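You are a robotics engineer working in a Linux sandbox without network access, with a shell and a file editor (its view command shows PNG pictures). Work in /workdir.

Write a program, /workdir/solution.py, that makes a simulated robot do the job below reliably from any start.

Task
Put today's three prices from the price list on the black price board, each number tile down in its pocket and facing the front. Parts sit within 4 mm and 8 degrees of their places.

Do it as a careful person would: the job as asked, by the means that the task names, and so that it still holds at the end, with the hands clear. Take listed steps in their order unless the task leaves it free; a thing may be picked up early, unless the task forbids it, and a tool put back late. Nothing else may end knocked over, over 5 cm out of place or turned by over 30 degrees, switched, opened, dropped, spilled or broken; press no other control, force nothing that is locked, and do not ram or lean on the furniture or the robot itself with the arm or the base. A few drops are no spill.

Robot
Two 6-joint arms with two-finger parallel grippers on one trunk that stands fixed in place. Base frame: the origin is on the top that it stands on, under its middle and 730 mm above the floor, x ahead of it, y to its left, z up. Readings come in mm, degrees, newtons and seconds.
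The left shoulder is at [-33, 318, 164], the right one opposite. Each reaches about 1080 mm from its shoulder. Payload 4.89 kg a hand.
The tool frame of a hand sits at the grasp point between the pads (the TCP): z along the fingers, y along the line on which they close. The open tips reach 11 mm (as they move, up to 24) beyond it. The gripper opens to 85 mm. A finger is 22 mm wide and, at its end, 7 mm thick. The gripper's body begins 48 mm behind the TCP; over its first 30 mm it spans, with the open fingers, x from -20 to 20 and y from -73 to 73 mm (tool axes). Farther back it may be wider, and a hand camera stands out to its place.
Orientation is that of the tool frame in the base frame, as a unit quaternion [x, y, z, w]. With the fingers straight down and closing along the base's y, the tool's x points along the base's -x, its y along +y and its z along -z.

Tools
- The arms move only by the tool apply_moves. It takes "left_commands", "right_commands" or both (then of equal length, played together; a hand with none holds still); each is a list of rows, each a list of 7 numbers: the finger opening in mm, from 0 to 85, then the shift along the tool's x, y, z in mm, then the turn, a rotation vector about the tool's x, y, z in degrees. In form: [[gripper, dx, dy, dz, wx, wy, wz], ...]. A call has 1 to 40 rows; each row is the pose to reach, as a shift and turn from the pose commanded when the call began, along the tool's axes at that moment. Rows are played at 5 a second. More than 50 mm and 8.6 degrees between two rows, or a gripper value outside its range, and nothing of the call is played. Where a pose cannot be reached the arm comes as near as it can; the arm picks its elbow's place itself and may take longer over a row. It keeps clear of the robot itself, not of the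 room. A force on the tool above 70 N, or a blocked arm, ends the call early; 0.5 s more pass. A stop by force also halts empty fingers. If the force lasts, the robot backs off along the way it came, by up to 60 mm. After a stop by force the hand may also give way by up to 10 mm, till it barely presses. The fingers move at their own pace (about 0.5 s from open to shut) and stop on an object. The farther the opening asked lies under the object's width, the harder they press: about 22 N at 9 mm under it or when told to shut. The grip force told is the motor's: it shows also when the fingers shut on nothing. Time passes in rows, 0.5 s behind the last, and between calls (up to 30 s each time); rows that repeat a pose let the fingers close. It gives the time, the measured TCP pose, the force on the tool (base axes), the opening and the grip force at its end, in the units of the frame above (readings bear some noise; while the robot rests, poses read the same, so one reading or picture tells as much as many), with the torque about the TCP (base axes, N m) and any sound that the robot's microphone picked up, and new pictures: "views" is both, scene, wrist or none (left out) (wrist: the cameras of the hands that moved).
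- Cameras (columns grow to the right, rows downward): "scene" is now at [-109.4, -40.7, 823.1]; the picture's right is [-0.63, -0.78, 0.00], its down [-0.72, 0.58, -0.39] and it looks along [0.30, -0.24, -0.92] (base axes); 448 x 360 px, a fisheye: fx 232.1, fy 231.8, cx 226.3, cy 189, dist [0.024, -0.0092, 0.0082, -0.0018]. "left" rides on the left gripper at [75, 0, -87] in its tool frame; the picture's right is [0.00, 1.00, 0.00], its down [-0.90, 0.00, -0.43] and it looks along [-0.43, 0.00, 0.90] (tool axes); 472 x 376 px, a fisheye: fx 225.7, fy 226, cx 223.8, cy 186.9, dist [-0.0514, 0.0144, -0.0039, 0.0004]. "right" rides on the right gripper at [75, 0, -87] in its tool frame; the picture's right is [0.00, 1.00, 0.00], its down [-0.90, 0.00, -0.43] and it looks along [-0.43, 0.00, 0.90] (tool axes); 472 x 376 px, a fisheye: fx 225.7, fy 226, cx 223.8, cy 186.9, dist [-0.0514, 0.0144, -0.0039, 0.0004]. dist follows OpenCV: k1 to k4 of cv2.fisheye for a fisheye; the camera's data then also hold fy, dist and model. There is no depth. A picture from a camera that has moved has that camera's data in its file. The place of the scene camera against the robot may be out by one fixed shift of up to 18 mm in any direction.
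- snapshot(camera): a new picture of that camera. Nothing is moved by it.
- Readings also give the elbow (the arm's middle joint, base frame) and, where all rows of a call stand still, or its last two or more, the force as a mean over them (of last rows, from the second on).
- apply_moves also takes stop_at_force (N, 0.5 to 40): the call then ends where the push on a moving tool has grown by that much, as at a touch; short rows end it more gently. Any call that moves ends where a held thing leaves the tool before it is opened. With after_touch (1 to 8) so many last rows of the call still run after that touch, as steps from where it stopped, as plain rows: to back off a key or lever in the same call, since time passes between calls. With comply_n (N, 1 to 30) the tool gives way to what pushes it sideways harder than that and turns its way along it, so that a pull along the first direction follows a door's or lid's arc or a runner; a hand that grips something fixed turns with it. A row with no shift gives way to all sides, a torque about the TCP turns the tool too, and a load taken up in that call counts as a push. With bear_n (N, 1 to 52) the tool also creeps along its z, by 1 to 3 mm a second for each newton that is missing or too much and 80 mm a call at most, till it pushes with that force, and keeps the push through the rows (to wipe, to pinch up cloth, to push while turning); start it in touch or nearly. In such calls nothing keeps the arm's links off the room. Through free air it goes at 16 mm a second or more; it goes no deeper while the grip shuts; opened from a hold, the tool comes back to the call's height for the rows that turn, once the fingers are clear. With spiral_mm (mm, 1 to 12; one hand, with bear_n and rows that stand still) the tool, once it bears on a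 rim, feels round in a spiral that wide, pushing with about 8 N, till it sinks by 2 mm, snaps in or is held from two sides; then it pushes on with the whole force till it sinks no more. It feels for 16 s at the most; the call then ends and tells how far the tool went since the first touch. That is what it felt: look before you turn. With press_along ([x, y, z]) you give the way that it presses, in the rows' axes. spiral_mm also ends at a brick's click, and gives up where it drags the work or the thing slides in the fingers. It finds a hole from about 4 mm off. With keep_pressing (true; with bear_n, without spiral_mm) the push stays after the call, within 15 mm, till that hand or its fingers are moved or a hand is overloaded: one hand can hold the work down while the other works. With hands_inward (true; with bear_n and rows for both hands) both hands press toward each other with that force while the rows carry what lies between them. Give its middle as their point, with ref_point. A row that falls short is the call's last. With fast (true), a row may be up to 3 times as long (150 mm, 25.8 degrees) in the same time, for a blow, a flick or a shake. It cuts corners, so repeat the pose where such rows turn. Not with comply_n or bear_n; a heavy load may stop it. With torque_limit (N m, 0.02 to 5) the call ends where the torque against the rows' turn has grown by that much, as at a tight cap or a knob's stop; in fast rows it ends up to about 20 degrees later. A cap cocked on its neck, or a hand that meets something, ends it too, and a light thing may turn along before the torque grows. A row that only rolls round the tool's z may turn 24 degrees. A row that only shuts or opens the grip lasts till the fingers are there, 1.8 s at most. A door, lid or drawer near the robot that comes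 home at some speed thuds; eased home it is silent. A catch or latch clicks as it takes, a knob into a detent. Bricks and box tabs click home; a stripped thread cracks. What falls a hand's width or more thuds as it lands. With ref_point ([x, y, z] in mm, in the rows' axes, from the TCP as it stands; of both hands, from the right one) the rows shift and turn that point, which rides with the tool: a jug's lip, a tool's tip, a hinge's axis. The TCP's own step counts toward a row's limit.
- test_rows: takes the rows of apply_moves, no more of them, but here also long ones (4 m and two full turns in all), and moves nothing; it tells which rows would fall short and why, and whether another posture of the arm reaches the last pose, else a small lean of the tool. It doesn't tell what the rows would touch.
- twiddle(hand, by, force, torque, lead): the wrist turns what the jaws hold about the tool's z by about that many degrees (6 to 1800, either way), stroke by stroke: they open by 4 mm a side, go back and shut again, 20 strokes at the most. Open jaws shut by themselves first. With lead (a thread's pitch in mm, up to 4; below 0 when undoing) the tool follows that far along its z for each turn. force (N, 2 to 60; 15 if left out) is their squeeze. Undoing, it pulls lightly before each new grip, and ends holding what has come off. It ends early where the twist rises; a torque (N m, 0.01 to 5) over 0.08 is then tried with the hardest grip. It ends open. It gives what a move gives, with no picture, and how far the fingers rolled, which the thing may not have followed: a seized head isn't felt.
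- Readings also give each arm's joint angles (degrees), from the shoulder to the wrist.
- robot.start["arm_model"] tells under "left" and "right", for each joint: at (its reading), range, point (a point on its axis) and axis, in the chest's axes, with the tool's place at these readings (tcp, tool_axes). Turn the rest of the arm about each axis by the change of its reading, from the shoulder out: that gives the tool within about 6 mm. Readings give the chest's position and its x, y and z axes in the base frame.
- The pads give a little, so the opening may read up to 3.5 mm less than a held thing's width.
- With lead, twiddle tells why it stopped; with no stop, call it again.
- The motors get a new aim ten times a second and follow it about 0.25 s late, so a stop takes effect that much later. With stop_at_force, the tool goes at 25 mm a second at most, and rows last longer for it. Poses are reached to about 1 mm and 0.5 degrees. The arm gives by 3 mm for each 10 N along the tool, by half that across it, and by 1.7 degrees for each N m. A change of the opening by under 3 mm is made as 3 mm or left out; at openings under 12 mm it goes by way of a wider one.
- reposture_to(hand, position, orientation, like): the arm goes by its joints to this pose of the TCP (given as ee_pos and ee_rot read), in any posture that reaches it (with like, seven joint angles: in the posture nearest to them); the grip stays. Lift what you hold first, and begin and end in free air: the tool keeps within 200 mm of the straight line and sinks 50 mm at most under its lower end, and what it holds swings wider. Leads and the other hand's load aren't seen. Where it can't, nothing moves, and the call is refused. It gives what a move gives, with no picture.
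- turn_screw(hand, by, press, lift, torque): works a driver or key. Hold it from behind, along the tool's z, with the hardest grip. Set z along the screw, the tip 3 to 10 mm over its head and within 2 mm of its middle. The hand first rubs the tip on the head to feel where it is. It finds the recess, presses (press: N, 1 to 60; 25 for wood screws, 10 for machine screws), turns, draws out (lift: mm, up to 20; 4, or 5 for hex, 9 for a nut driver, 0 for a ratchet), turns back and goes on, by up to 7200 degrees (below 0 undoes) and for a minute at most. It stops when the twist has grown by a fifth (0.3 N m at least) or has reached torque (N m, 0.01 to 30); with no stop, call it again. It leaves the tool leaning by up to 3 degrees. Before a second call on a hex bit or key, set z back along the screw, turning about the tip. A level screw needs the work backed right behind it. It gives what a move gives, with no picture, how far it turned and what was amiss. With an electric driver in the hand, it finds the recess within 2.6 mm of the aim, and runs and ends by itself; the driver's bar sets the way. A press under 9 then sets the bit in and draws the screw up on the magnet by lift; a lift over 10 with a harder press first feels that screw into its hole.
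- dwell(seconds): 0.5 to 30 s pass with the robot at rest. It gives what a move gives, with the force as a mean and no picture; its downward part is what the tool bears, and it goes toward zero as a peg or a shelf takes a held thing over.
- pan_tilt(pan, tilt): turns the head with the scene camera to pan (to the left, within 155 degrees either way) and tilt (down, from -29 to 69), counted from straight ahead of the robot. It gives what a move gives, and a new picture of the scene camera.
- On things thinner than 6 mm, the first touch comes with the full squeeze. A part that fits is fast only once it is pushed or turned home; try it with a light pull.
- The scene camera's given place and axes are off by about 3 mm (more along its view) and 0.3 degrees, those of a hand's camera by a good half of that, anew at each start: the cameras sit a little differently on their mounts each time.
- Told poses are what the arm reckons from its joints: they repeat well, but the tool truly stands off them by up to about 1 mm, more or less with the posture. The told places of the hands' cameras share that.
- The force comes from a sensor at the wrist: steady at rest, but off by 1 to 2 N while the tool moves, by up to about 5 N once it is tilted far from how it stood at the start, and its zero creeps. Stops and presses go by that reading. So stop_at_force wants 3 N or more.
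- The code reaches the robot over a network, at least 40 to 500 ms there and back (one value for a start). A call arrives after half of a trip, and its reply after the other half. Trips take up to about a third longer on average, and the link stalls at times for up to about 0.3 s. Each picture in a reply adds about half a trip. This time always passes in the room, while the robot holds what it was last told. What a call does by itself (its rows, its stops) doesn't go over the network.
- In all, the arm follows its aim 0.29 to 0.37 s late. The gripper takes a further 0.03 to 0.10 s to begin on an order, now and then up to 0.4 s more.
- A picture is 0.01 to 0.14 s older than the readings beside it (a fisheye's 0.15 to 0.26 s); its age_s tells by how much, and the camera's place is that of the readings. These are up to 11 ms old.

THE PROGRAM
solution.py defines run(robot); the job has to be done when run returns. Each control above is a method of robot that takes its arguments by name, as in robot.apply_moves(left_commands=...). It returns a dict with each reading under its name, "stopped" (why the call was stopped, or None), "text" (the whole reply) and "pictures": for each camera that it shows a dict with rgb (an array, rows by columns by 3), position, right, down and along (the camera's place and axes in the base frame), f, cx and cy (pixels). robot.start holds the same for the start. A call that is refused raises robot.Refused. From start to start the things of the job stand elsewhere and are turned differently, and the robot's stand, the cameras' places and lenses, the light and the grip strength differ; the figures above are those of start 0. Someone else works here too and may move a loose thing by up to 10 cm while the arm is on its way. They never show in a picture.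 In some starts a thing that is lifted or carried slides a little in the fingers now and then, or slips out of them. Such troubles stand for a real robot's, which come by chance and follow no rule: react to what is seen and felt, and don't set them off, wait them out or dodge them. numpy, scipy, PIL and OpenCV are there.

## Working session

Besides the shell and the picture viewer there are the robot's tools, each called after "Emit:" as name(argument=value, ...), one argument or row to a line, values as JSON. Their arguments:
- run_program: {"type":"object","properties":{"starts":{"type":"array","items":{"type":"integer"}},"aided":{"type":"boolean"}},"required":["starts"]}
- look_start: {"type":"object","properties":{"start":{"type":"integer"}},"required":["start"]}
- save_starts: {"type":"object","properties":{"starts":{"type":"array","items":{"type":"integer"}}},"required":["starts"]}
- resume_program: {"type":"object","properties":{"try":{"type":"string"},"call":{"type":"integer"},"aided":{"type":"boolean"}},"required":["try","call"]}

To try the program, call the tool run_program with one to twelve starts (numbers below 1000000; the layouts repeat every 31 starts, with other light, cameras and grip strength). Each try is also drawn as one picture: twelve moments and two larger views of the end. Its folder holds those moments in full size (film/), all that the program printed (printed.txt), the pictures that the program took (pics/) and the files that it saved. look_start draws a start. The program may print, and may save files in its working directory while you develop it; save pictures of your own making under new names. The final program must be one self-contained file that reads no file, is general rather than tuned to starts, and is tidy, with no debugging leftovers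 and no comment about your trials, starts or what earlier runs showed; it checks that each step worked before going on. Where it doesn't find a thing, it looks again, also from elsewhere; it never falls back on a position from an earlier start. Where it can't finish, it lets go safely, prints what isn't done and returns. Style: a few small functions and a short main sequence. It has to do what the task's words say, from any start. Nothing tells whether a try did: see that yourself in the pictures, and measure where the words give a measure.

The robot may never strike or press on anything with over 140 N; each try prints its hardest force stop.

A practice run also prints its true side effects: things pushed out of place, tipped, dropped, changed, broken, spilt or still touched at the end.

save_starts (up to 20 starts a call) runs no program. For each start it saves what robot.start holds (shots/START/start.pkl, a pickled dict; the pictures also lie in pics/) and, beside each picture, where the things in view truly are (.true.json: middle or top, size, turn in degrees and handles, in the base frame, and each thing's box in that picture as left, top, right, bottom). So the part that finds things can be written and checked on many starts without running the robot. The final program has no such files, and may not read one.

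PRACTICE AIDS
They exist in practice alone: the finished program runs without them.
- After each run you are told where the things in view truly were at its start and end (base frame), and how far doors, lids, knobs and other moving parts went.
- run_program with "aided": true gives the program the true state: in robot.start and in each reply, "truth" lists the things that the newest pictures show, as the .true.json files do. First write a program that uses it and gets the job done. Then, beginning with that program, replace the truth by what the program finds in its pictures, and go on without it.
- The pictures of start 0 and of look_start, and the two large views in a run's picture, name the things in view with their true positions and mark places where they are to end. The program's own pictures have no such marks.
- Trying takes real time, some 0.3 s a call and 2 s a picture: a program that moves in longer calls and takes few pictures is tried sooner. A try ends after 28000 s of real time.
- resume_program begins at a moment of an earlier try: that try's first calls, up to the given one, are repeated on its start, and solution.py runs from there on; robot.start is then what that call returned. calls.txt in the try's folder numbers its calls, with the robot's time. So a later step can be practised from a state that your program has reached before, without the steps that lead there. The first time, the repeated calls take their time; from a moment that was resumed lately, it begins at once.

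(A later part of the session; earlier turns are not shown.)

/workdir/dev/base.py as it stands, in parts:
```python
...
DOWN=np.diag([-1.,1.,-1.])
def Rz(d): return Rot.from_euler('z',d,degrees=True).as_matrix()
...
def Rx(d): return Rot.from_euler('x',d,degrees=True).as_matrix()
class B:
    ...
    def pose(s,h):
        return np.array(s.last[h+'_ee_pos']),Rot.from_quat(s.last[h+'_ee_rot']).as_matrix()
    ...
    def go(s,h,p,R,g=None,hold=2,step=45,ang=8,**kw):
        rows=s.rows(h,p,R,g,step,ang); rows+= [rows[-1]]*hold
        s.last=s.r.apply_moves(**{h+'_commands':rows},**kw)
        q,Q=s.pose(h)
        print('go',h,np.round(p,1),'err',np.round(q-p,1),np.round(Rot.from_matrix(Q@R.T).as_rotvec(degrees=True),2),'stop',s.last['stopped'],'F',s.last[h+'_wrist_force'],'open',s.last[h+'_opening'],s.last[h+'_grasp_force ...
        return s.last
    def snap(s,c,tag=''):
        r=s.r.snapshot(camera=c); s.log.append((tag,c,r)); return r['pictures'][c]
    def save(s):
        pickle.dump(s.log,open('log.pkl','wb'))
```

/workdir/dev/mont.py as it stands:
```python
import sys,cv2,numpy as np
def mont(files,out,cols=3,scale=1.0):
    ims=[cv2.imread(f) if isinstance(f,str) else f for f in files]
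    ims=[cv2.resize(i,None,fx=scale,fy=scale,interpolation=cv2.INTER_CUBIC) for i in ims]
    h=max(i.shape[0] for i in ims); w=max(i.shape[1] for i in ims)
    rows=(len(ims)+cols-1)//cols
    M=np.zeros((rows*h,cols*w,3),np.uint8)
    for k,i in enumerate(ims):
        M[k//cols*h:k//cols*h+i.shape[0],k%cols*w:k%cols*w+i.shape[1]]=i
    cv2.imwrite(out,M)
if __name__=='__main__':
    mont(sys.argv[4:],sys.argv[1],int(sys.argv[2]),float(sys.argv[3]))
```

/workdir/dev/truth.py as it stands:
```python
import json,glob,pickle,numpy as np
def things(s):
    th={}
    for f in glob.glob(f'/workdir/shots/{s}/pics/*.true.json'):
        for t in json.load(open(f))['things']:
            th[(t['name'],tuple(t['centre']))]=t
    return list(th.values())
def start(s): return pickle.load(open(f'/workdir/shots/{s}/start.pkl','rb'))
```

View /workdir/view/a.png

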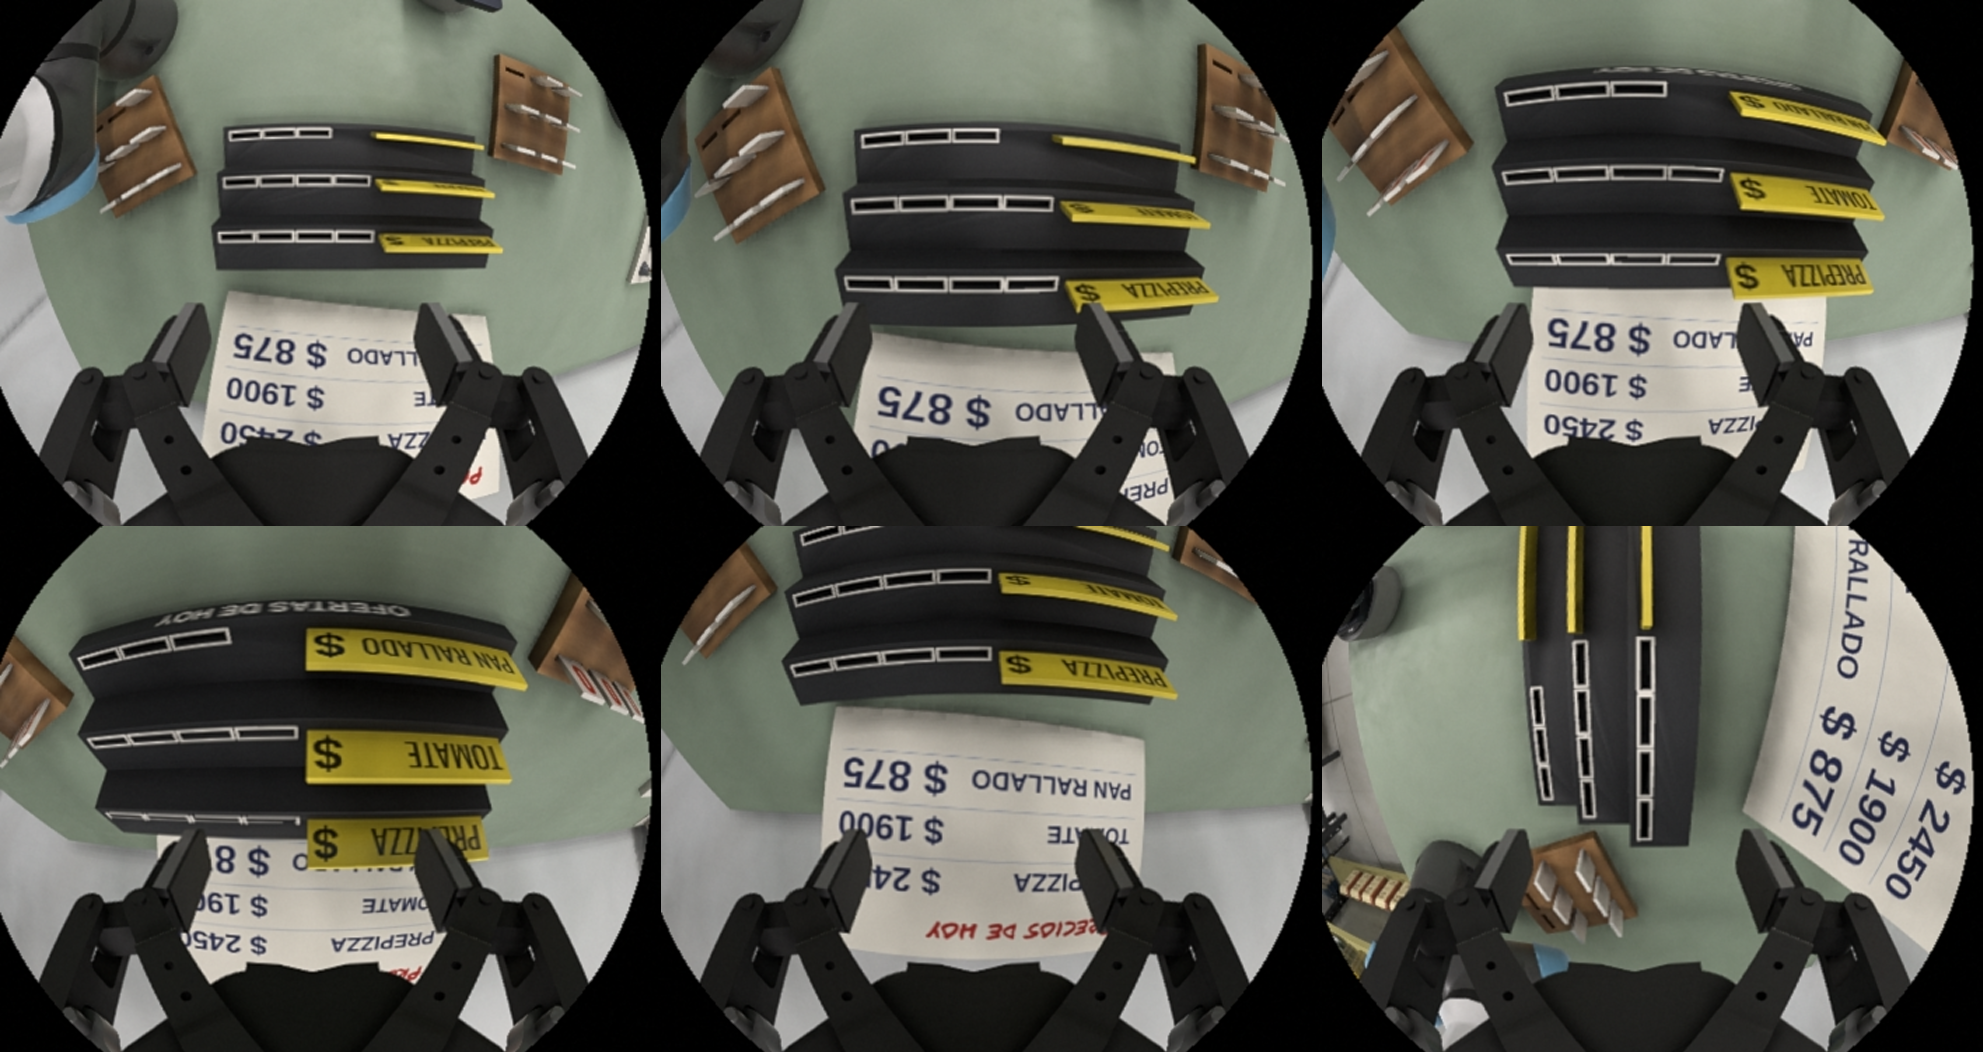

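View /workdir/view/b.png

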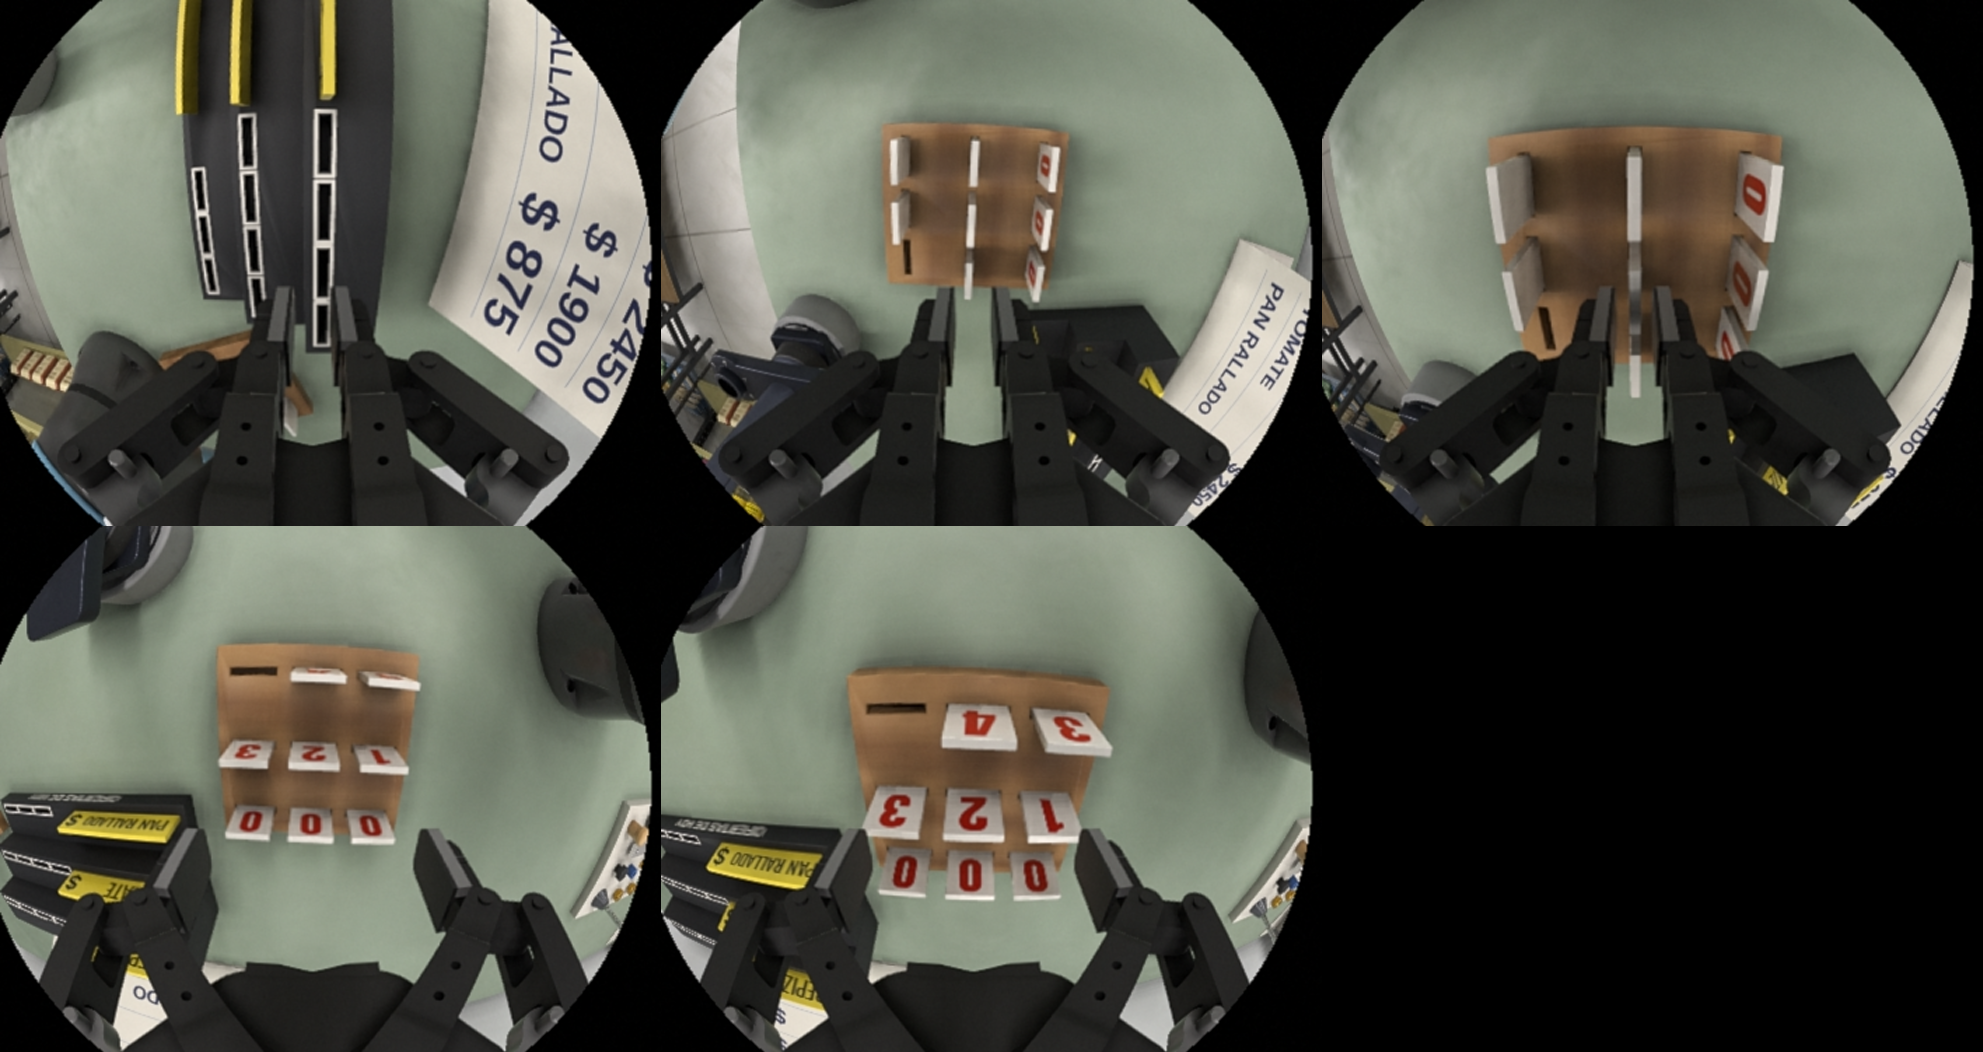

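View /workdir/runs/004_start0/film.png

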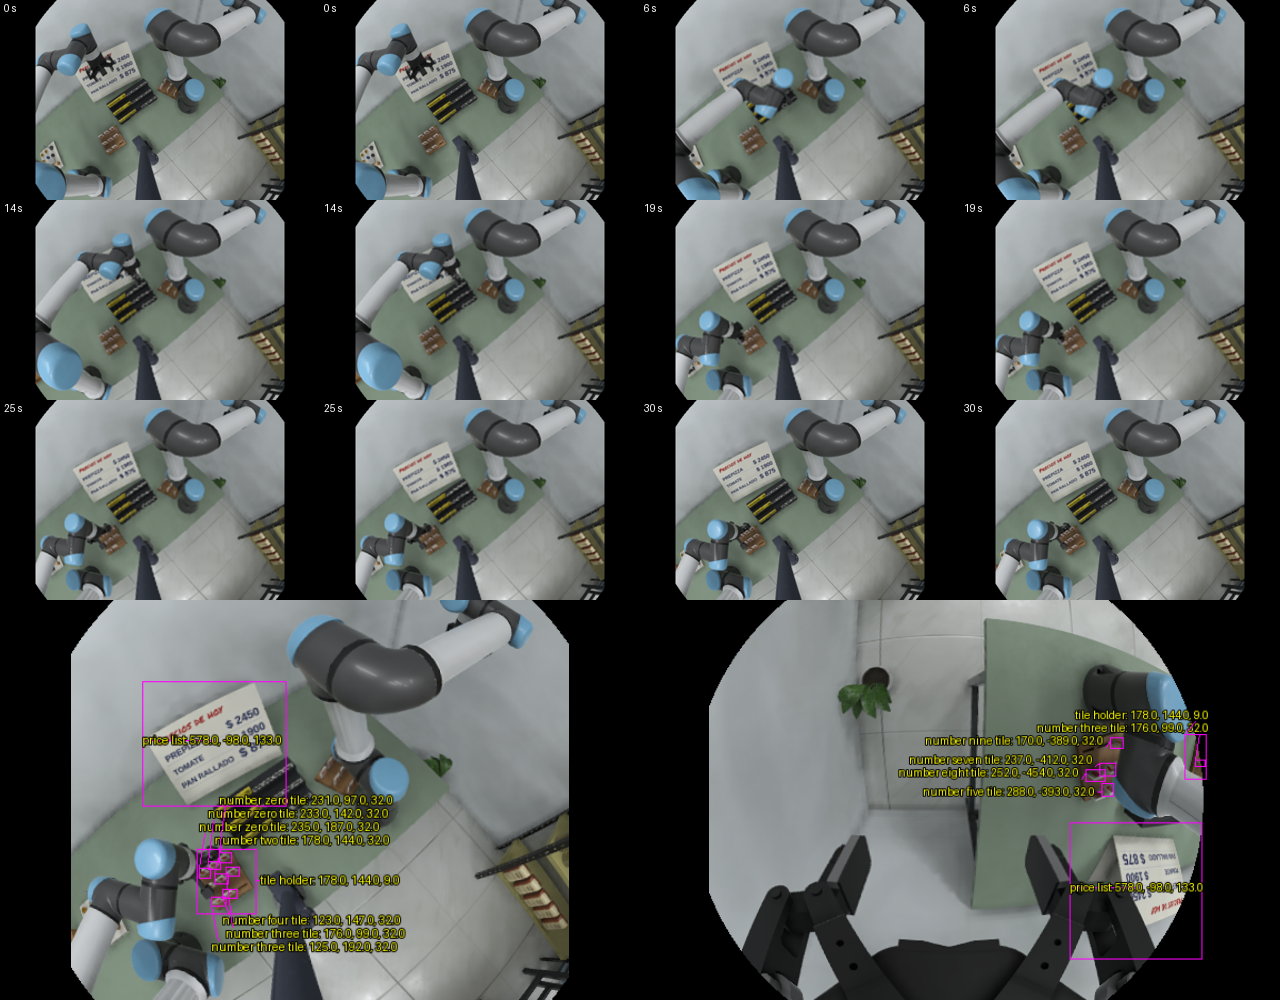

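```bash
cd /workdir; cat runs/004_start0/calls.txt | cut -c1-200 | head -30; cat > dev/cam.py <<'E'
import numpy as np, cv2
def axes(c): return np.array([c['right'],c['down'],c['along']],float)
def project(c,P):
    q=(np.asarray(P,float)-c['position'])@axes(c).T
    r=np.hypot(q[...,0],q[...,1])+1e-9; th=np.arctan2(r,q[...,2]); k=c['dist']
    d=th*(1+th**2*(k[0]+th**2*(k[1]+th**2*(k[2]+th**2*k[3]))))/r
    return np.stack([c['f']*q[...,0]*d+c['cx'],c['fy']*q[...,1]*d+c['cy']],-1)
def rays(c,uv):
    uv=np.asarray(uv,float); x=(uv[...,0]-c['cx'])/c['f']; y=(uv[...,1]-c['cy'])/c['fy']
    d=np.hypot(x,y)+1e-9; th=d.copy(); k=c['dist']
    for _ in range(12): th=d/(1+th**2*(k[0]+th**2*(k[1]+th**2*(k[2]+th**2*k[3]))))
    s=np.sin(th)/d
    return np.stack([x*s,y*s,np.cos(th)],-1)@axes(c)
def sample(c,P,img=None):
    uv=project(c,P).astype(np.float32)
    return cv2.remap(c['rgb'] if img is None else img,uv[...,0],uv[...,1],cv2.INTER_CUBIC)
def ortho(c,x0,x1,y0,y1,z,res):
    X,Y=np.meshgrid(np.arange(x1,x0,-res),np.arange(y1,y0,-res),indexing='ij')
    return sample(c,np.stack([X,Y,np.full_like(X,z)],-1))
E
python3 - <<'E'
import sys; sys.path.insert(0,'dev')
from cam import *; import pickle
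log=pickle.load(open('runs/004_start0/log.pkl','rb'))
pics=[r['pictures'][c] for t,c,r in log]
from scipy import ndimage as ni
# pocket centres
obs=[]
for i in [0,1,2,5,6]:
    c=pics[i]; g=c['rgb'].min(2).astype(np.float32)
    G=cv2.resize(g,None,fx=4,fy=4,interpolation=cv2.INTER_CUBIC)
    lab,n=ni.label(G<95)
    out=[]
    for k,s in enumerate(ni.find_objects(lab)):
        m=lab[s]==k+1
        if 200<m.sum()<8000 and G[s][m].min()<30:
            yy,xx=np.nonzero(m); uv=np.stack([xx+s[1].start,yy+s[0].start],1)
            uv=(uv+.5)/4-.5
            out.append(uv.mean(0).round(1).tolist())
    print(i,c['position'],out)
E
```

```text
1 1.9 s apply_moves
2 2.1 s snapshot
3 4.0 s apply_moves
4 4.2 s snapshot
5 6.3 s apply_moves
6 6.5 s snapshot
7 8.2 s apply_moves
8 8.4 s snapshot
9 10.3 s apply_moves
10 10.5 s snapshot
11 14.2 s apply_moves
12 14.4 s snapshot
13 15.9 s apply_moves
14 16.0 s snapshot
15 19.1 s apply_moves
16 19.3 s snapshot
17 21.2 s apply_moves
18 21.4 s snapshot
19 25.1 s apply_moves
20 25.3 s snapshot
21 27.0 s apply_moves
22 27.2 s snapshot
23 28.9 s apply_moves
24 29.1 s test_rows
25 29.2 s test_rows
26 29.4 s test_rows
0 [ 224.7 -170.8  386.6] [[223.9, 94.6], [199.2, 95.0], [175.0, 96.2], [197.3, 128.6], [224.2, 128.2], [251.2, 128.6], [171.4, 129.5], [196.0, 168.4], [224.4, 168.3], [252.9, 168.3], [168.8, 168.8], [173.3, 246.7], [187.4, 250.6]]
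1 [ 225.9 -170.3  287.2] [[224.2, 96.4], [190.3, 97.1], [158.0, 99.2], [224.4, 144.6], [187.3, 145.0], [262.0, 145.1], [152.1, 146.3], [148.1, 202.4], [185.3, 202.9], [263.9, 202.8], [224.8, 203.1], [162.7, 286.7], [179.8, 291.9], [198.9, 291.8], [226.1, 294.4]]
2 [ 164.1 -169.4  236.7] [[225.6, 63.1], [185.7, 64.4], [147.9, 68.2], [225.7, 122.9], [185.0, 123.5], [266.1, 123.8], [146.8, 125.4], [186.2, 184.6], [225.4, 184.9], [149.3, 184.6], [264.4, 185.0], [168.3, 237.3], [184.1, 241.4], [201.5, 240.5], [226.2, 242.1], [204.8, 273.9]]
5 [ 330.9 -115.1  306.9] [[230.6, 98.7], [184.3, 97.8], [153.5, 128.5], [185.6, 131.9], [3.3, 152.7], [230.5, 138.7], [368.5, 140.6], [156.1, 156.5], [408.4, 157.3], [187.6, 164.9], [359.6, 171.2], [230.3, 176.4], [448.5, 179.6], [159.3, 182.8], [398.3, 184.0], [355.0, 192.3], [189.7, 194.3], [392.8, 201.9], [437.1, 207.7], [230.0, 209.4], [346.0, 208.6], [385.5, 217.4], [428.4, 226.1], [378.1, 232.6], [420.4, 241.7]]
6 [ 329.  -115.5  267.1] [[231.7, 101.6], [176.4, 100.5], [142.4, 135.4], [178.1, 140.9], [231.1, 150.4], [145.8, 167.3], [2.8, 164.6], [180.6, 178.5], [373.9, 184.9], [230.4, 194.1], [149.9, 196.1], [416.4, 200.6], [367.9, 207.8], [409.3, 219.9], [357.2, 225.2], [229.9, 230.8], [400.5, 236.3]]
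```

```bash
cd /workdir; python3 - <<'E'
import sys; sys.path.insert(0,'dev')
from cam import *; import pickle
np.set_printoptions(precision=2,suppress=True)
log=pickle.load(open('runs/004_start0/log.pkl','rb'))
pics=[r['pictures'][c] for t,c,r in log]
# rows: front(3), mid(4), back(4); ordered from right end (-y) to the left
O={0:[[175.0,96.2],[199.2,95.0],[223.9,94.6],[171.4,129.5],[197.3,128.6],[224.2,128.2],[251.2,128.6],[168.8,168.8],[196.0,168.4],[224.4,168.3],[252.9,168.3]],
1:[[158.0,99.2],[190.3,97.1],[224.2,96.4],[152.1,146.3],[187.3,145.0],[224.4,144.6],[262.0,145.1],[148.1,202.4],[185.3,202.9],[224.8,203.1],[263.9,202.8]],
2:[[147.9,68.2],[185.7,64.4],[225.6,63.1],[146.8,125.4],[185.0,123.5],[225.7,122.9],[266.1,123.8],[149.3,184.6],[186.2,184.6],[225.4,184.9],[264.4,185.0]],
5:[[159.3,182.8],[156.1,156.5],[153.5,128.5],[189.7,194.3],[187.6,164.9],[185.6,131.9],[184.3,97.8],[230.0,209.4],[230.3,176.4],[230.5,138.7],[230.6,98.7]],
6:[[149.9,196.1],[145.8,167.3],[142.4,135.4],None,[180.6,178.5],[178.1,140.9],[176.4,100.5],[229.9,230.8],[230.4,194.1],[231.1,150.4],[231.7,101.6]]}
from scipy.optimize import least_squares
from scipy.spatial.transform import Rotation as Rot
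def cam(i,x):
    c=dict(pics[i]); A=axes(c); A2=Rot.from_rotvec(x[:3],degrees=True).as_matrix()@A
    c['right'],c['down'],c['along']=A2; c['position']=c['position']+x[3:6]@A
    return c
def res(v):
    P=v[6:].reshape(11,3); r=[v[:3]/.2*.2,v[3:6]/1.7*.2]
    for i,o in O.items():
        c=cam(i,v)
        for k in range(11):
            if o[k]: r.append(project(c,P[k])-o[k])
    return np.concatenate(r)
s=least_squares(res,np.r_[np.zeros(6),np.tile([300,-200,50],11)])
print(s.x[:6]); P=s.x[6:].reshape(11,3); print(P); print(np.std(s.fun))
print(np.diff(P,axis=0))
# ortho views at each step level
from mont import mont
ims=[]
for z,(x0,x1) in zip(P[[1,5,9],2],[(230,290),(270,330),(310,400)]):
    ims.append(cv2.cvtColor(ortho(cam(1,s.x),x0,x1,-310,50,z,.25),cv2.COLOR_RGB2BGR))
cv2.imwrite('view/a.png',np.vstack(ims[::-1]))
E
```

```text
[ 0.12 -0.27  0.17  0.71  1.14 -0.71]
[[ 238.58 -246.68   22.07]
 [ 238.41 -207.09   22.13]
 [ 238.23 -167.63   21.85]
 [ 288.39 -246.7    57.15]
 [ 288.18 -206.98   57.52]
 [ 288.   -167.26   57.44]
 [ 287.88 -127.52   57.43]
 [ 338.39 -246.64   93.06]
 [ 338.11 -206.77   93.16]
 [ 337.91 -167.01   93.45]
 [ 337.75 -127.46   93.38]]
0.11434814617660162
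[[  -0.18   39.59    0.05]
 [  -0.17   39.46   -0.28]
 [  50.16  -79.07   35.3 ]
 [  -0.21   39.72    0.37]
 [  -0.18   39.72   -0.07]
 [  -0.13   39.74   -0.01]
 [  50.51 -119.12   35.63]
 [  -0.28   39.87    0.09]
 [  -0.2    39.76    0.29]
 [  -0.15   39.55   -0.07]]
```

View /workdir/view/a.png

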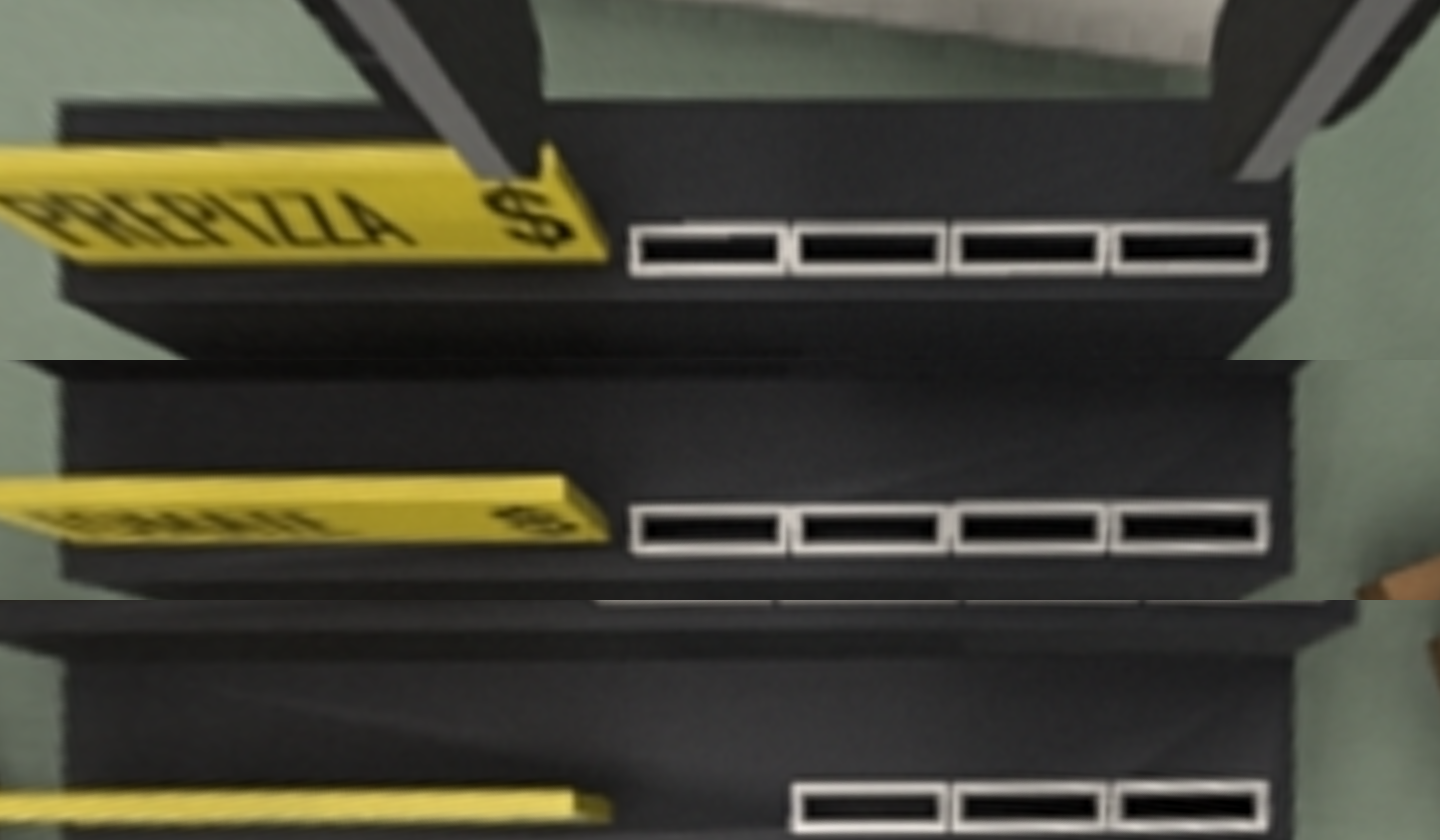

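```bash
cd /workdir; python3 - <<'E'
import sys; sys.path.insert(0,'dev')
from truth import *
H=[]
for s in range(31):
    th=things(s); g=lambda n:[t for t in th if n in t['name']]
    H.append([g('two')[0]['centre'][:2]+[g('two')[0]['yaw']+90],g('seven')[0]['centre'][:2]+[g('seven')[0]['yaw']+90]])
open('dev/H.py','w').write('H='+repr(H)+'\n')
E
cat dev/base.py dev/H.py > solution.py; cat >> solution.py <<'E'
import time
BASE={'left':np.array([60,420.,0]),'right':np.array([60,-420.,0])}
def swing(b,h,deg,rad=None,z=None):
    p0,R0=b.pose(h); n=int(np.ceil(abs(deg)/5))
    v=p0-BASE[h]; r0=np.hypot(*v[:2]); rows=[]
    for k in range(1,n+1):
        f=k/n; u=v.copy()
        if rad: u[:2]*=1+(rad/r0-1)*f
        if z: u[2]+=(z-v[2])*f
        p=BASE[h]+Rz(deg*f)@u
        rows.append([15,*map(float,R0.T@(p-p0)),0,0,0])
    b.grip[h]=15
    b.last=b.r.apply_moves(**{h+'_commands':rows+rows[-1:]*2})
    print(b.last['text'])
def grasp_pose(c,yaw,side,lean):
    # side +1: camera on the +y side; lean>0: wrist leans toward +y
    R=Rz(yaw)@Rx(-lean)@Rz(-90*side)@DOWN
    return np.array([c[0],c[1],46])-13*R[:,2],R
def test(b,h,poses):
    rows=[b.rows(h,p,R,n=1)[0] for p,R in poses]
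    r=b.r.test_rows(**{h+'_commands':rows})
    return r['text']
def scan(b,h,which,slots,leans,out):
    for s in range(31):
        x,y,yaw=H[s][which]
        for i,j in slots:
            c=np.array([x,y,0])+Rz(yaw)@[55*i,45*j,0]
            for side in (1,-1):
                for lean in leans:
                    p,R=grasp_pose(c,yaw,side,lean)
                    t=test(b,h,[(p+[0,0,150],R),(p,R)])
                    out.append((h,which,s,i,j,side,lean,t))
                    if 'short' not in t: break
def run(robot):
    b=B(robot); out=[]
    swing(b,'right',-62,rad=400,z=450)
    b.go('left',(300,-100,300),DOWN,g=15)
    b.snap('scene'); b.snap('right')
    RS=[(1,1),(1,0),(0,0),(0,-1),(-1,1)]
    scan(b,'left',1,RS,(0,10,20,30,40),out)
    scan(b,'left',0,[(1,1),(0,1),(-1,0)],(0,-10,-20,-30),out)
    pickle.dump(out,open('out.pkl','wb'))
    b.go('left',(420,250,400),DOWN,g=15)
    swing(b,'right',130)
    b.go('right',(330,-300,300),DOWN,g=15)
    scan(b,'right',1,RS,(0,15,-15,30,-30),out)
    scan(b,'right',0,[(1,1),(0,1),(-1,0)],(0,-15,-30),out)
    pickle.dump(out,open('out.pkl','wb'))
    b.save()
E
```

```text
(no output)
```

Emit:
run_program(
  starts=[0],
)

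```text
start 0: the program ran to its end; ended at 335 s after 1795 calls; force stops 0; side effects: none; picture: runs/005_start0/film.png
truly, at the start (base frame, mm): number two tile middle [178.0, 144.0, 32.0], turned -93.0 degrees; number four tile middle [123.0, 147.0, 32.0], turned -93.0 degrees; number five tile middle [273.0, -351.0, 32.0], turned -70.0 degrees; number zero tile middle [235.0, 187.0, 32.0], turned -93.0 degrees; number one tile middle [180.0, 189.0, 32.0], turned -93.0 degrees; number nine tile middle [170.0, -389.0, 32.0], turned -70.0 degrees; number zero tile middle [233.0, 142.0, 32.0], turned -93.0 degrees; number zero tile middle [231.0, 97.0, 32.0], turned -93.0 degrees; number eight tile middle [252.0, -454.0, 32.0], turned -70.0 degrees; number seven tile middle [237.0, -412.0, 32.0], turned -70.0 degrees; number five tile middle [288.0, -393.0, 32.0], turned -70.0 degrees; price list middle [578.0, -98.0, 133.0], turned -98.0 degrees; number three tile middle [176.0, 99.0, 32.0], turned -93.0 degrees; tile holder middle [178.0, 144.0, 9.0], turned -93.0 degrees
truly, at the end (base frame, mm): number two tile middle [178.0, 144.0, 32.0], turned -93.0 degrees; number four tile middle [123.0, 147.0, 32.0], turned -93.0 degrees; number five tile middle [273.0, -351.0, 32.0], turned -70.0 degrees; number zero tile middle [235.0, 187.0, 32.0], turned -93.0 degrees; number one tile middle [180.0, 189.0, 32.0], turned -93.0 degrees; number nine tile middle [170.0, -389.0, 32.0], turned -70.0 degrees; number zero tile middle [233.0, 142.0, 32.0], turned -93.0 degrees; number zero tile middle [231.0, 97.0, 32.0], turned -93.0 degrees; number eight tile middle [252.0, -454.0, 32.0], turned -70.0 degrees; number seven tile middle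 [237.0, -412.0, 32.0], turned -70.0 degrees; number five tile middle [288.0, -393.0, 32.0], turned -70.0 degrees; number six tile middle [221.0, -370.0, 32.0], turned -70.0 degrees; number six tile middle [304.0, -435.0, 32.0], turned -70.0 degrees; tile holder middle [237.0, -412.0, 9.0], turned -70.0 degrees; price list middle [578.0, -98.0, 133.0], turned -98.0 degrees
t: 3.8
left_ee_pos: [384.2, -59.7, 324.5]
left_ee_rot: [0.0, 1.0, 0.001, 0.0]
left_wrist_force: [0.0, 0.2, 0.2]
left_mean force: [0.2, 0.11, -0.02]
left_moment: [-0.03, 0.0, 0.0]
left_opening: 85.3
left_grasp_force: 0.0
left_joint angles: [42.6, 9.7, 0.0, 82.6, 92.3, 90.1, 42.6]
left_elbow: [108.0, 365.9, 582.7]
right_ee_pos: [-222.4, -702.9, 450.2]
right_ee_rot: [0.0, 1.0, -0.002, 0.0]
right_wrist_force: [0.1, -0.4, -0.2]
right_mean force: [-0.22, 0.31, 0.09]
right_moment: [0.07, 0.02, 0.0]
right_opening: 15.1
right_grasp_force: 0.1
right_joint angles: [-154.6, -13.4, 0.0, 86.4, 73.1, 89.8, -154.7]
right_elbow: [151.9, -383.9, 576.9]
right joints allow a turn about the tool's z of: [330.0, -20.0]
chest position: [0.0, 0.1, 164.0]
chest axes: [[1.0, -0.0001, 0.0], [0.0001, 1.0, 0.0], [0.0, 0.0, 1.0]]
head pan, tilt: [-38.9, 67.2]
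go left [ 300 -100  300] err [0. 0. 0.] [0.11 0.   0.  ] stop None F [-0.4, 0.0, -1.0] open 14.8 0.1 j [51.7, 9.1, 0.0, 87.0, 96.0, 90.1, 51.7] t 5.6
go left [420 250 400] err [ 0.3  0.8 -0.5] [-0.11  0.11  0.  ] stop None F [-0.7, -0.5, -0.4] open 14.8 0.0 j [5.4, -15.2, 0.0, 95.3, 80.0, 89.9, 5.4] t 185.3
t: 191.7
left_ee_pos: [420.1, 250.8, 399.4]
left_ee_rot: [0.0, 1.0, -0.001, -0.001]
left_wrist_force: [-0.7, -0.3, -0.4]
left_mean force: [-0.69, -0.48, -0.51]
left_moment: [0.03, -0.09, 0.0]
left_opening: 14.8
left_grasp_force: 0.0
left_joint angles: [5.4, -15.2, 0.0, 95.3, 80.0, 89.9, 5.4]
left_elbow: [-52.1, 424.0, 574.1]
right_ee_pos: [458.2, -453.9, 450.2]
right_ee_rot: [0.0, 1.0, -0.002, 0.0]
right_wrist_force: [0.0, -0.7, 0.1]
right_mean force: [0.07, 0.32, 0.0]
right_moment: [0.14, 0.0, 0.01]
right_opening: 15.1
right_grasp_force: 0.1
right_joint angles: [-24.4, -13.4, 0.0, 86.4, 73.1, 90.2, -24.4]
right_elbow: [-26.9, -373.0, 577.1]
right joints allow a turn about the tool's z of: [200.0, -150.0]
chest position: [0.0, 0.1, 164.0]
chest axes: [[1.0, 0.0, 0.0], [0.0, 1.0, 0.0], [0.0, 0.0, 1.0]]
head pan, tilt: [-38.9, 67.2]
go right [ 330 -300  300] err [-0.5 -0.2  0.4] [0.23 0.   0.  ] stop None F [0.2, -0.6, -0.4] open 15.1 0.0 j [-3.3, -32.6, 0.0, 119.6, 86.9, 89.8, -3.3] t 194.1
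```

```bash
cd /workdir; cat > dev/showreach.py <<'E'
import sys,pickle,collections,re; sys.path.insert(0,'dev')
from H import H
out=pickle.load(open(sys.argv[1],'rb'))
D=collections.defaultdict(dict); why=collections.Counter()
for h,w,s,i,j,side,lean,t in out:
    ok='short' not in t
    if not ok: why[(h,re.sub(r'[-\d.]+','#',t)[:200])]+=1
    D[(w,s,i,j)][(h[0],side)]=lean if ok else 'X'
for w in (1,0):
  for s in range(31):
    ks=[k for k in D if k[:2]==(w,s)]
    if ks: print(w,s,H[s][w],' | '.join('%s,%s/%s,%s'%tuple(D[k].get(q,'?') for q in [('l',1),('l',-1),('r',1),('r',-1)]) for k in ks))
for k,v in why.most_common(8): print(v,k)
E
python3 dev/showreach.py runs/005_start0/out.pkl; python3 dev/mont.py view/a.png 2 2 $(ls runs/005_start0/pics/*.png | tail -2)
```

```text
1 0 [237.0, -412.0, 20.0] 0,0/0,0 | 0,0/0,0 | 10,X/X,X | 20,X/-30,-15 | X,X/X,X
1 1 [326.0, -370.0, 0.0] 0,0/0,0 | 0,0/0,0 | 0,0/0,0 | 0,0/0,0 | 0,0/0,0
1 2 [312.0, -521.0, -30.0] 40,40/0,0 | X,X/0,0 | 30,30/0,0 | 40,40/0,0 | 10,10/0,0
1 3 [273.0, -464.0, -6.0] 10,10/0,0 | 20,20/0,0 | 10,10/0,0 | 20,20/0,0 | 10,10/X,X
1 4 [254.0, -365.0, 7.0] 0,0/0,0 | 0,0/0,0 | 0,0/30,30 | 0,0/X,X | 0,0/30,30
1 5 [322.0, -490.0, 9.0] 10,10/0,0 | 20,20/0,0 | 20,20/0,0 | 30,30/0,0 | 10,10/-30,-15
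1 6 [273.0, -457.0, 2.0] 0,0/0,0 | 10,10/0,0 | 10,10/0,0 | 20,20/0,0 | 10,10/X,X
1 7 [311.0, -425.0, 17.0] 0,0/0,0 | 10,10/0,0 | 10,10/0,0 | 10,10/0,0 | 0,0/X,X
1 8 [266.0, -378.0, -21.0] 0,0/0,0 | 0,0/0,0 | 0,0/15,15 | 10,10/30,30 | 0,0/15,15
1 9 [350.0, -399.0, 11.0] 0,0/0,0 | 0,0/0,0 | 0,0/0,0 | 10,10/0,0 | 0,0/0,0
1 10 [253.0, -520.0, 11.0] 10,10/0,0 | 20,20/0,0 | X,X/-15,0 | X,X/0,0 | X,X/X,X
1 11 [236.0, -364.0, 26.0] 0,X/0,0 | 0,X/0,0 | 0,X/X,X | 0,X/X,-15 | X,X/X,X
1 12 [384.0, -522.0, 6.0] 20,20/0,0 | 30,30/0,0 | 30,30/0,0 | 40,40/0,0 | 20,20/0,0
1 13 [294.0, -431.0, -28.0] 10,10/0,0 | 20,20/0,0 | 10,10/0,0 | 10,10/0,0 | 0,0/15,15
1 14 [287.0, -396.0, 22.0] 0,0/0,0 | 0,0/0,0 | 0,X/0,0 | 10,X/0,0 | 0,X/X,X
1 15 [240.0, -382.0, -31.0] 0,0/0,0 | 0,0/0,0 | 0,0/15,15 | 10,20/30,30 | 0,0/15,15
1 16 [334.0, -391.0, -15.0] 0,0/0,0 | 10,10/0,0 | 0,0/0,0 | 10,10/0,0 | 0,0/0,0
1 17 [279.0, -506.0, -9.0] 20,20/0,0 | 30,30/0,0 | 20,20/0,0 | 30,30/0,0 | 20,20/X,X
1 18 [371.0, -465.0, -13.0] 20,20/0,0 | 30,30/0,0 | 20,20/0,0 | 30,30/0,0 | 0,0/0,0
1 19 [236.0, -324.0, 11.0] 0,0/0,0 | 0,0/0,0 | 0,0/15,15 | 0,0/X,X | 0,0/15,15
1 20 [241.0, -529.0, -11.0] 20,20/0,0 | 30,30/0,0 | X,X/-15,-15 | X,X/0,0 | X,X/X,X
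1 21 [276.0, -411.0, -28.0] 0,0/0,0 | 10,10/0,0 | 0,0/0,0 | 10,20/15,15 | 0,0/15,15
1 22 [292.0, -492.0, 30.0] 10,X/0,0 | 10,X/0,0 | 20,X/0,0 | 30,X/0,0 | X,X/-30,X
1 23 [273.0, -453.0, -17.0] 10,10/0,0 | 20,20/0,0 | 10,10/0,0 | 20,20/0,0 | 0,10/30,30
1 24 [305.0, -570.0, 2.0] 30,30/0,0 | 40,40/0,0 | 40,40/0,0 | X,X/0,0 | X,X/-15,0
1 25 [330.0, -516.0, 7.0] 20,20/0,0 | 30,30/0,0 | 20,20/0,0 | 40,40/0,0 | 20,20/0,0
1 26 [361.0, -433.0, -10.0] 10,10/0,0 | 20,20/0,0 | 10,10/0,0 | 20,20/0,0 | 0,0/0,0
1 27 [287.0, -299.0, -4.0] 0,0/0,0 | 0,0/0,0 | 0,0/0,0 | 0,0/0,0 | 0,0/0,0
1 28 [276.0, -410.0, -25.0] 0,0/0,0 | 10,10/0,0 | 0,0/0,0 | 10,10/30,30 | 0,0/15,15
1 29 [227.0, -507.0, 3.0] 10,10/0,0 | 20,20/0,0 | X,X/-30,-15 | X,X/-15,0 | X,X/X,X
1 30 [271.0, -481.0, 29.0] 0,X/0,0 | 10,X/0,0 | 20,X/-15,0 | 30,X/0,0 | X,X/X,X
0 0 [178.0, 144.0, -3.0] 0,0/0,0 | 0,0/0,0 | 0,0/-15,0
0 1 [382.0, 136.0, -10.0] 0,0/-15,-15 | 0,0/-15,-15 | 0,0/0,0
0 2 [269.0, 45.0, -38.0] 0,0/0,0 | 0,0/X,0 | 0,0/X,0
0 3 [310.0, 88.0, -3.0] 0,0/0,0 | 0,0/0,0 | 0,0/0,0
0 4 [270.0, 136.0, 18.0] 0,0/0,0 | 0,0/0,0 | 0,0/0,0
0 5 [339.0, 76.0, 8.0] 0,0/0,0 | 0,0/0,0 | 0,0/0,0
0 6 [286.0, 67.0, 37.0] 0,0/0,0 | 0,0/0,0 | 0,0/0,0
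0 7 [372.0, 122.0, -1.0] 0,0/-15,-15 | 0,0/-15,-15 | 0,0/0,0
0 8 [195.0, 169.0, -21.0] 0,0/0,0 | 0,0/0,0 | 0,0/X,-15
0 9 [363.0, 163.0, -5.0] 0,0/-15,-15 | 0,0/-15,-15 | 0,0/0,0
0 10 [227.0, 73.0, -8.0] 0,0/0,0 | 0,0/0,0 | 0,0/0,0
0 11 [85.0, 218.0, -9.0] -10,-10/X,X | -20,-20/X,X | -10,-10/X,X
0 12 [304.0, 51.0, -33.0] 0,0/0,0 | 0,0/0,0 | 0,0/-30,0
0 13 [312.0, 75.0, -22.0] 0,0/0,0 | 0,0/0,0 | 0,0/0,0
0 14 [325.0, 138.0, 0.0] 0,0/-15,-15 | 0,0/0,0 | 0,0/0,0
0 15 [393.0, 170.0, -8.0] 0,0/-15,-15 | 0,0/-15,-15 | 0,0/0,0
0 16 [355.0, 164.0, 11.0] 0,0/-30,-30 | 0,0/-15,-15 | 0,0/0,0
0 17 [278.0, 73.0, 34.0] 0,0/0,0 | 0,0/0,0 | 0,0/0,0
0 18 [327.0, 108.0, -29.0] 0,0/0,0 | 0,0/0,0 | 0,0/0,0
0 19 [109.0, 211.0, -33.0] 0,0/X,X | -20,-20/X,X | -10,-10/X,X
0 20 [351.0, 22.0, 12.0] 0,0/0,0 | 0,0/0,0 | 0,0/0,0
0 21 [371.0, 166.0, 9.0] 0,0/-30,-30 | 0,0/-15,-15 | 0,0/0,0
0 22 [262.0, 69.0, -3.0] 0,0/0,0 | 0,0/0,0 | 0,0/0,0
0 23 [228.0, 112.0, 3.0] 0,0/0,0 | 0,0/0,0 | 0,0/0,0
0 24 [254.0, 17.0, 28.0] 0,0/0,0 | 0,0/0,0 | 0,0/0,0
0 25 [239.0, 69.0, -23.0] 0,0/0,0 | 0,0/0,0 | 0,0/0,0
0 26 [208.0, 67.0, -9.0] 0,0/0,0 | 0,0/0,0 | 0,0/0,0
0 27 [151.0, 170.0, -19.0] 0,0/0,0 | 0,0/X,-30 | 0,0/X,-30
0 28 [164.0, 123.0, -30.0] 0,0/X,0 | 0,0/X,0 | 0,0/X,0
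0 29 [190.0, 45.0, -27.0] 0,0/0,0 | 0,0/0,0 | 0,0/X,0
0 30 [308.0, 62.0, 31.0] 0,0/0,0 | 0,0/0,0 | 0,0/0,0
119 ('left', 'left hand would fall short: row #, # (row #: joint # at its end (# is at the shoulder); short by # mm and # degrees; no clear posture reaches the last pose from here; it does with the tool turned by [')
111 ('left', 'left hand would fall short: row #, # (row #: joint # at its end (# is at the shoulder); short by # mm and # degrees; another posture of the arm reaches the last pose)')
109 ('right', "right hand would fall short: row #, # (row #: the arm would meet the robot's body; short by # mm and # degrees; no clear posture reaches the last pose from here; it does with the tool turned by [#, #,")
99 ('left', 'left hand would fall short: row #, # (row #: the arm would meet the other arm; short by # mm and # degrees; no clear posture reaches the last pose from here; it does with the tool turned by [#, #, #] ')
96 ('right', "right hand would fall short: row # (row #: the arm would meet the robot's body; short by # mm and # degrees; no clear posture reaches the last pose from here; it does with the tool turned by [#, #, #]")
67 ('left', 'left hand would fall short: row #, # (row #: joint # at its end (# is at the shoulder); short by # mm and # degrees; no clear posture reaches the last pose from here)')
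43 ('left', 'left hand would fall short: row #, # (row #: the arm would meet the other arm; short by # mm and # degrees; another posture of the arm reaches the last pose)')
39 ('left', 'left hand would fall short: row # (row #: joint # at its end (# is at the shoulder); short by # mm and # degrees; another posture of the arm reaches the last pose)')
```

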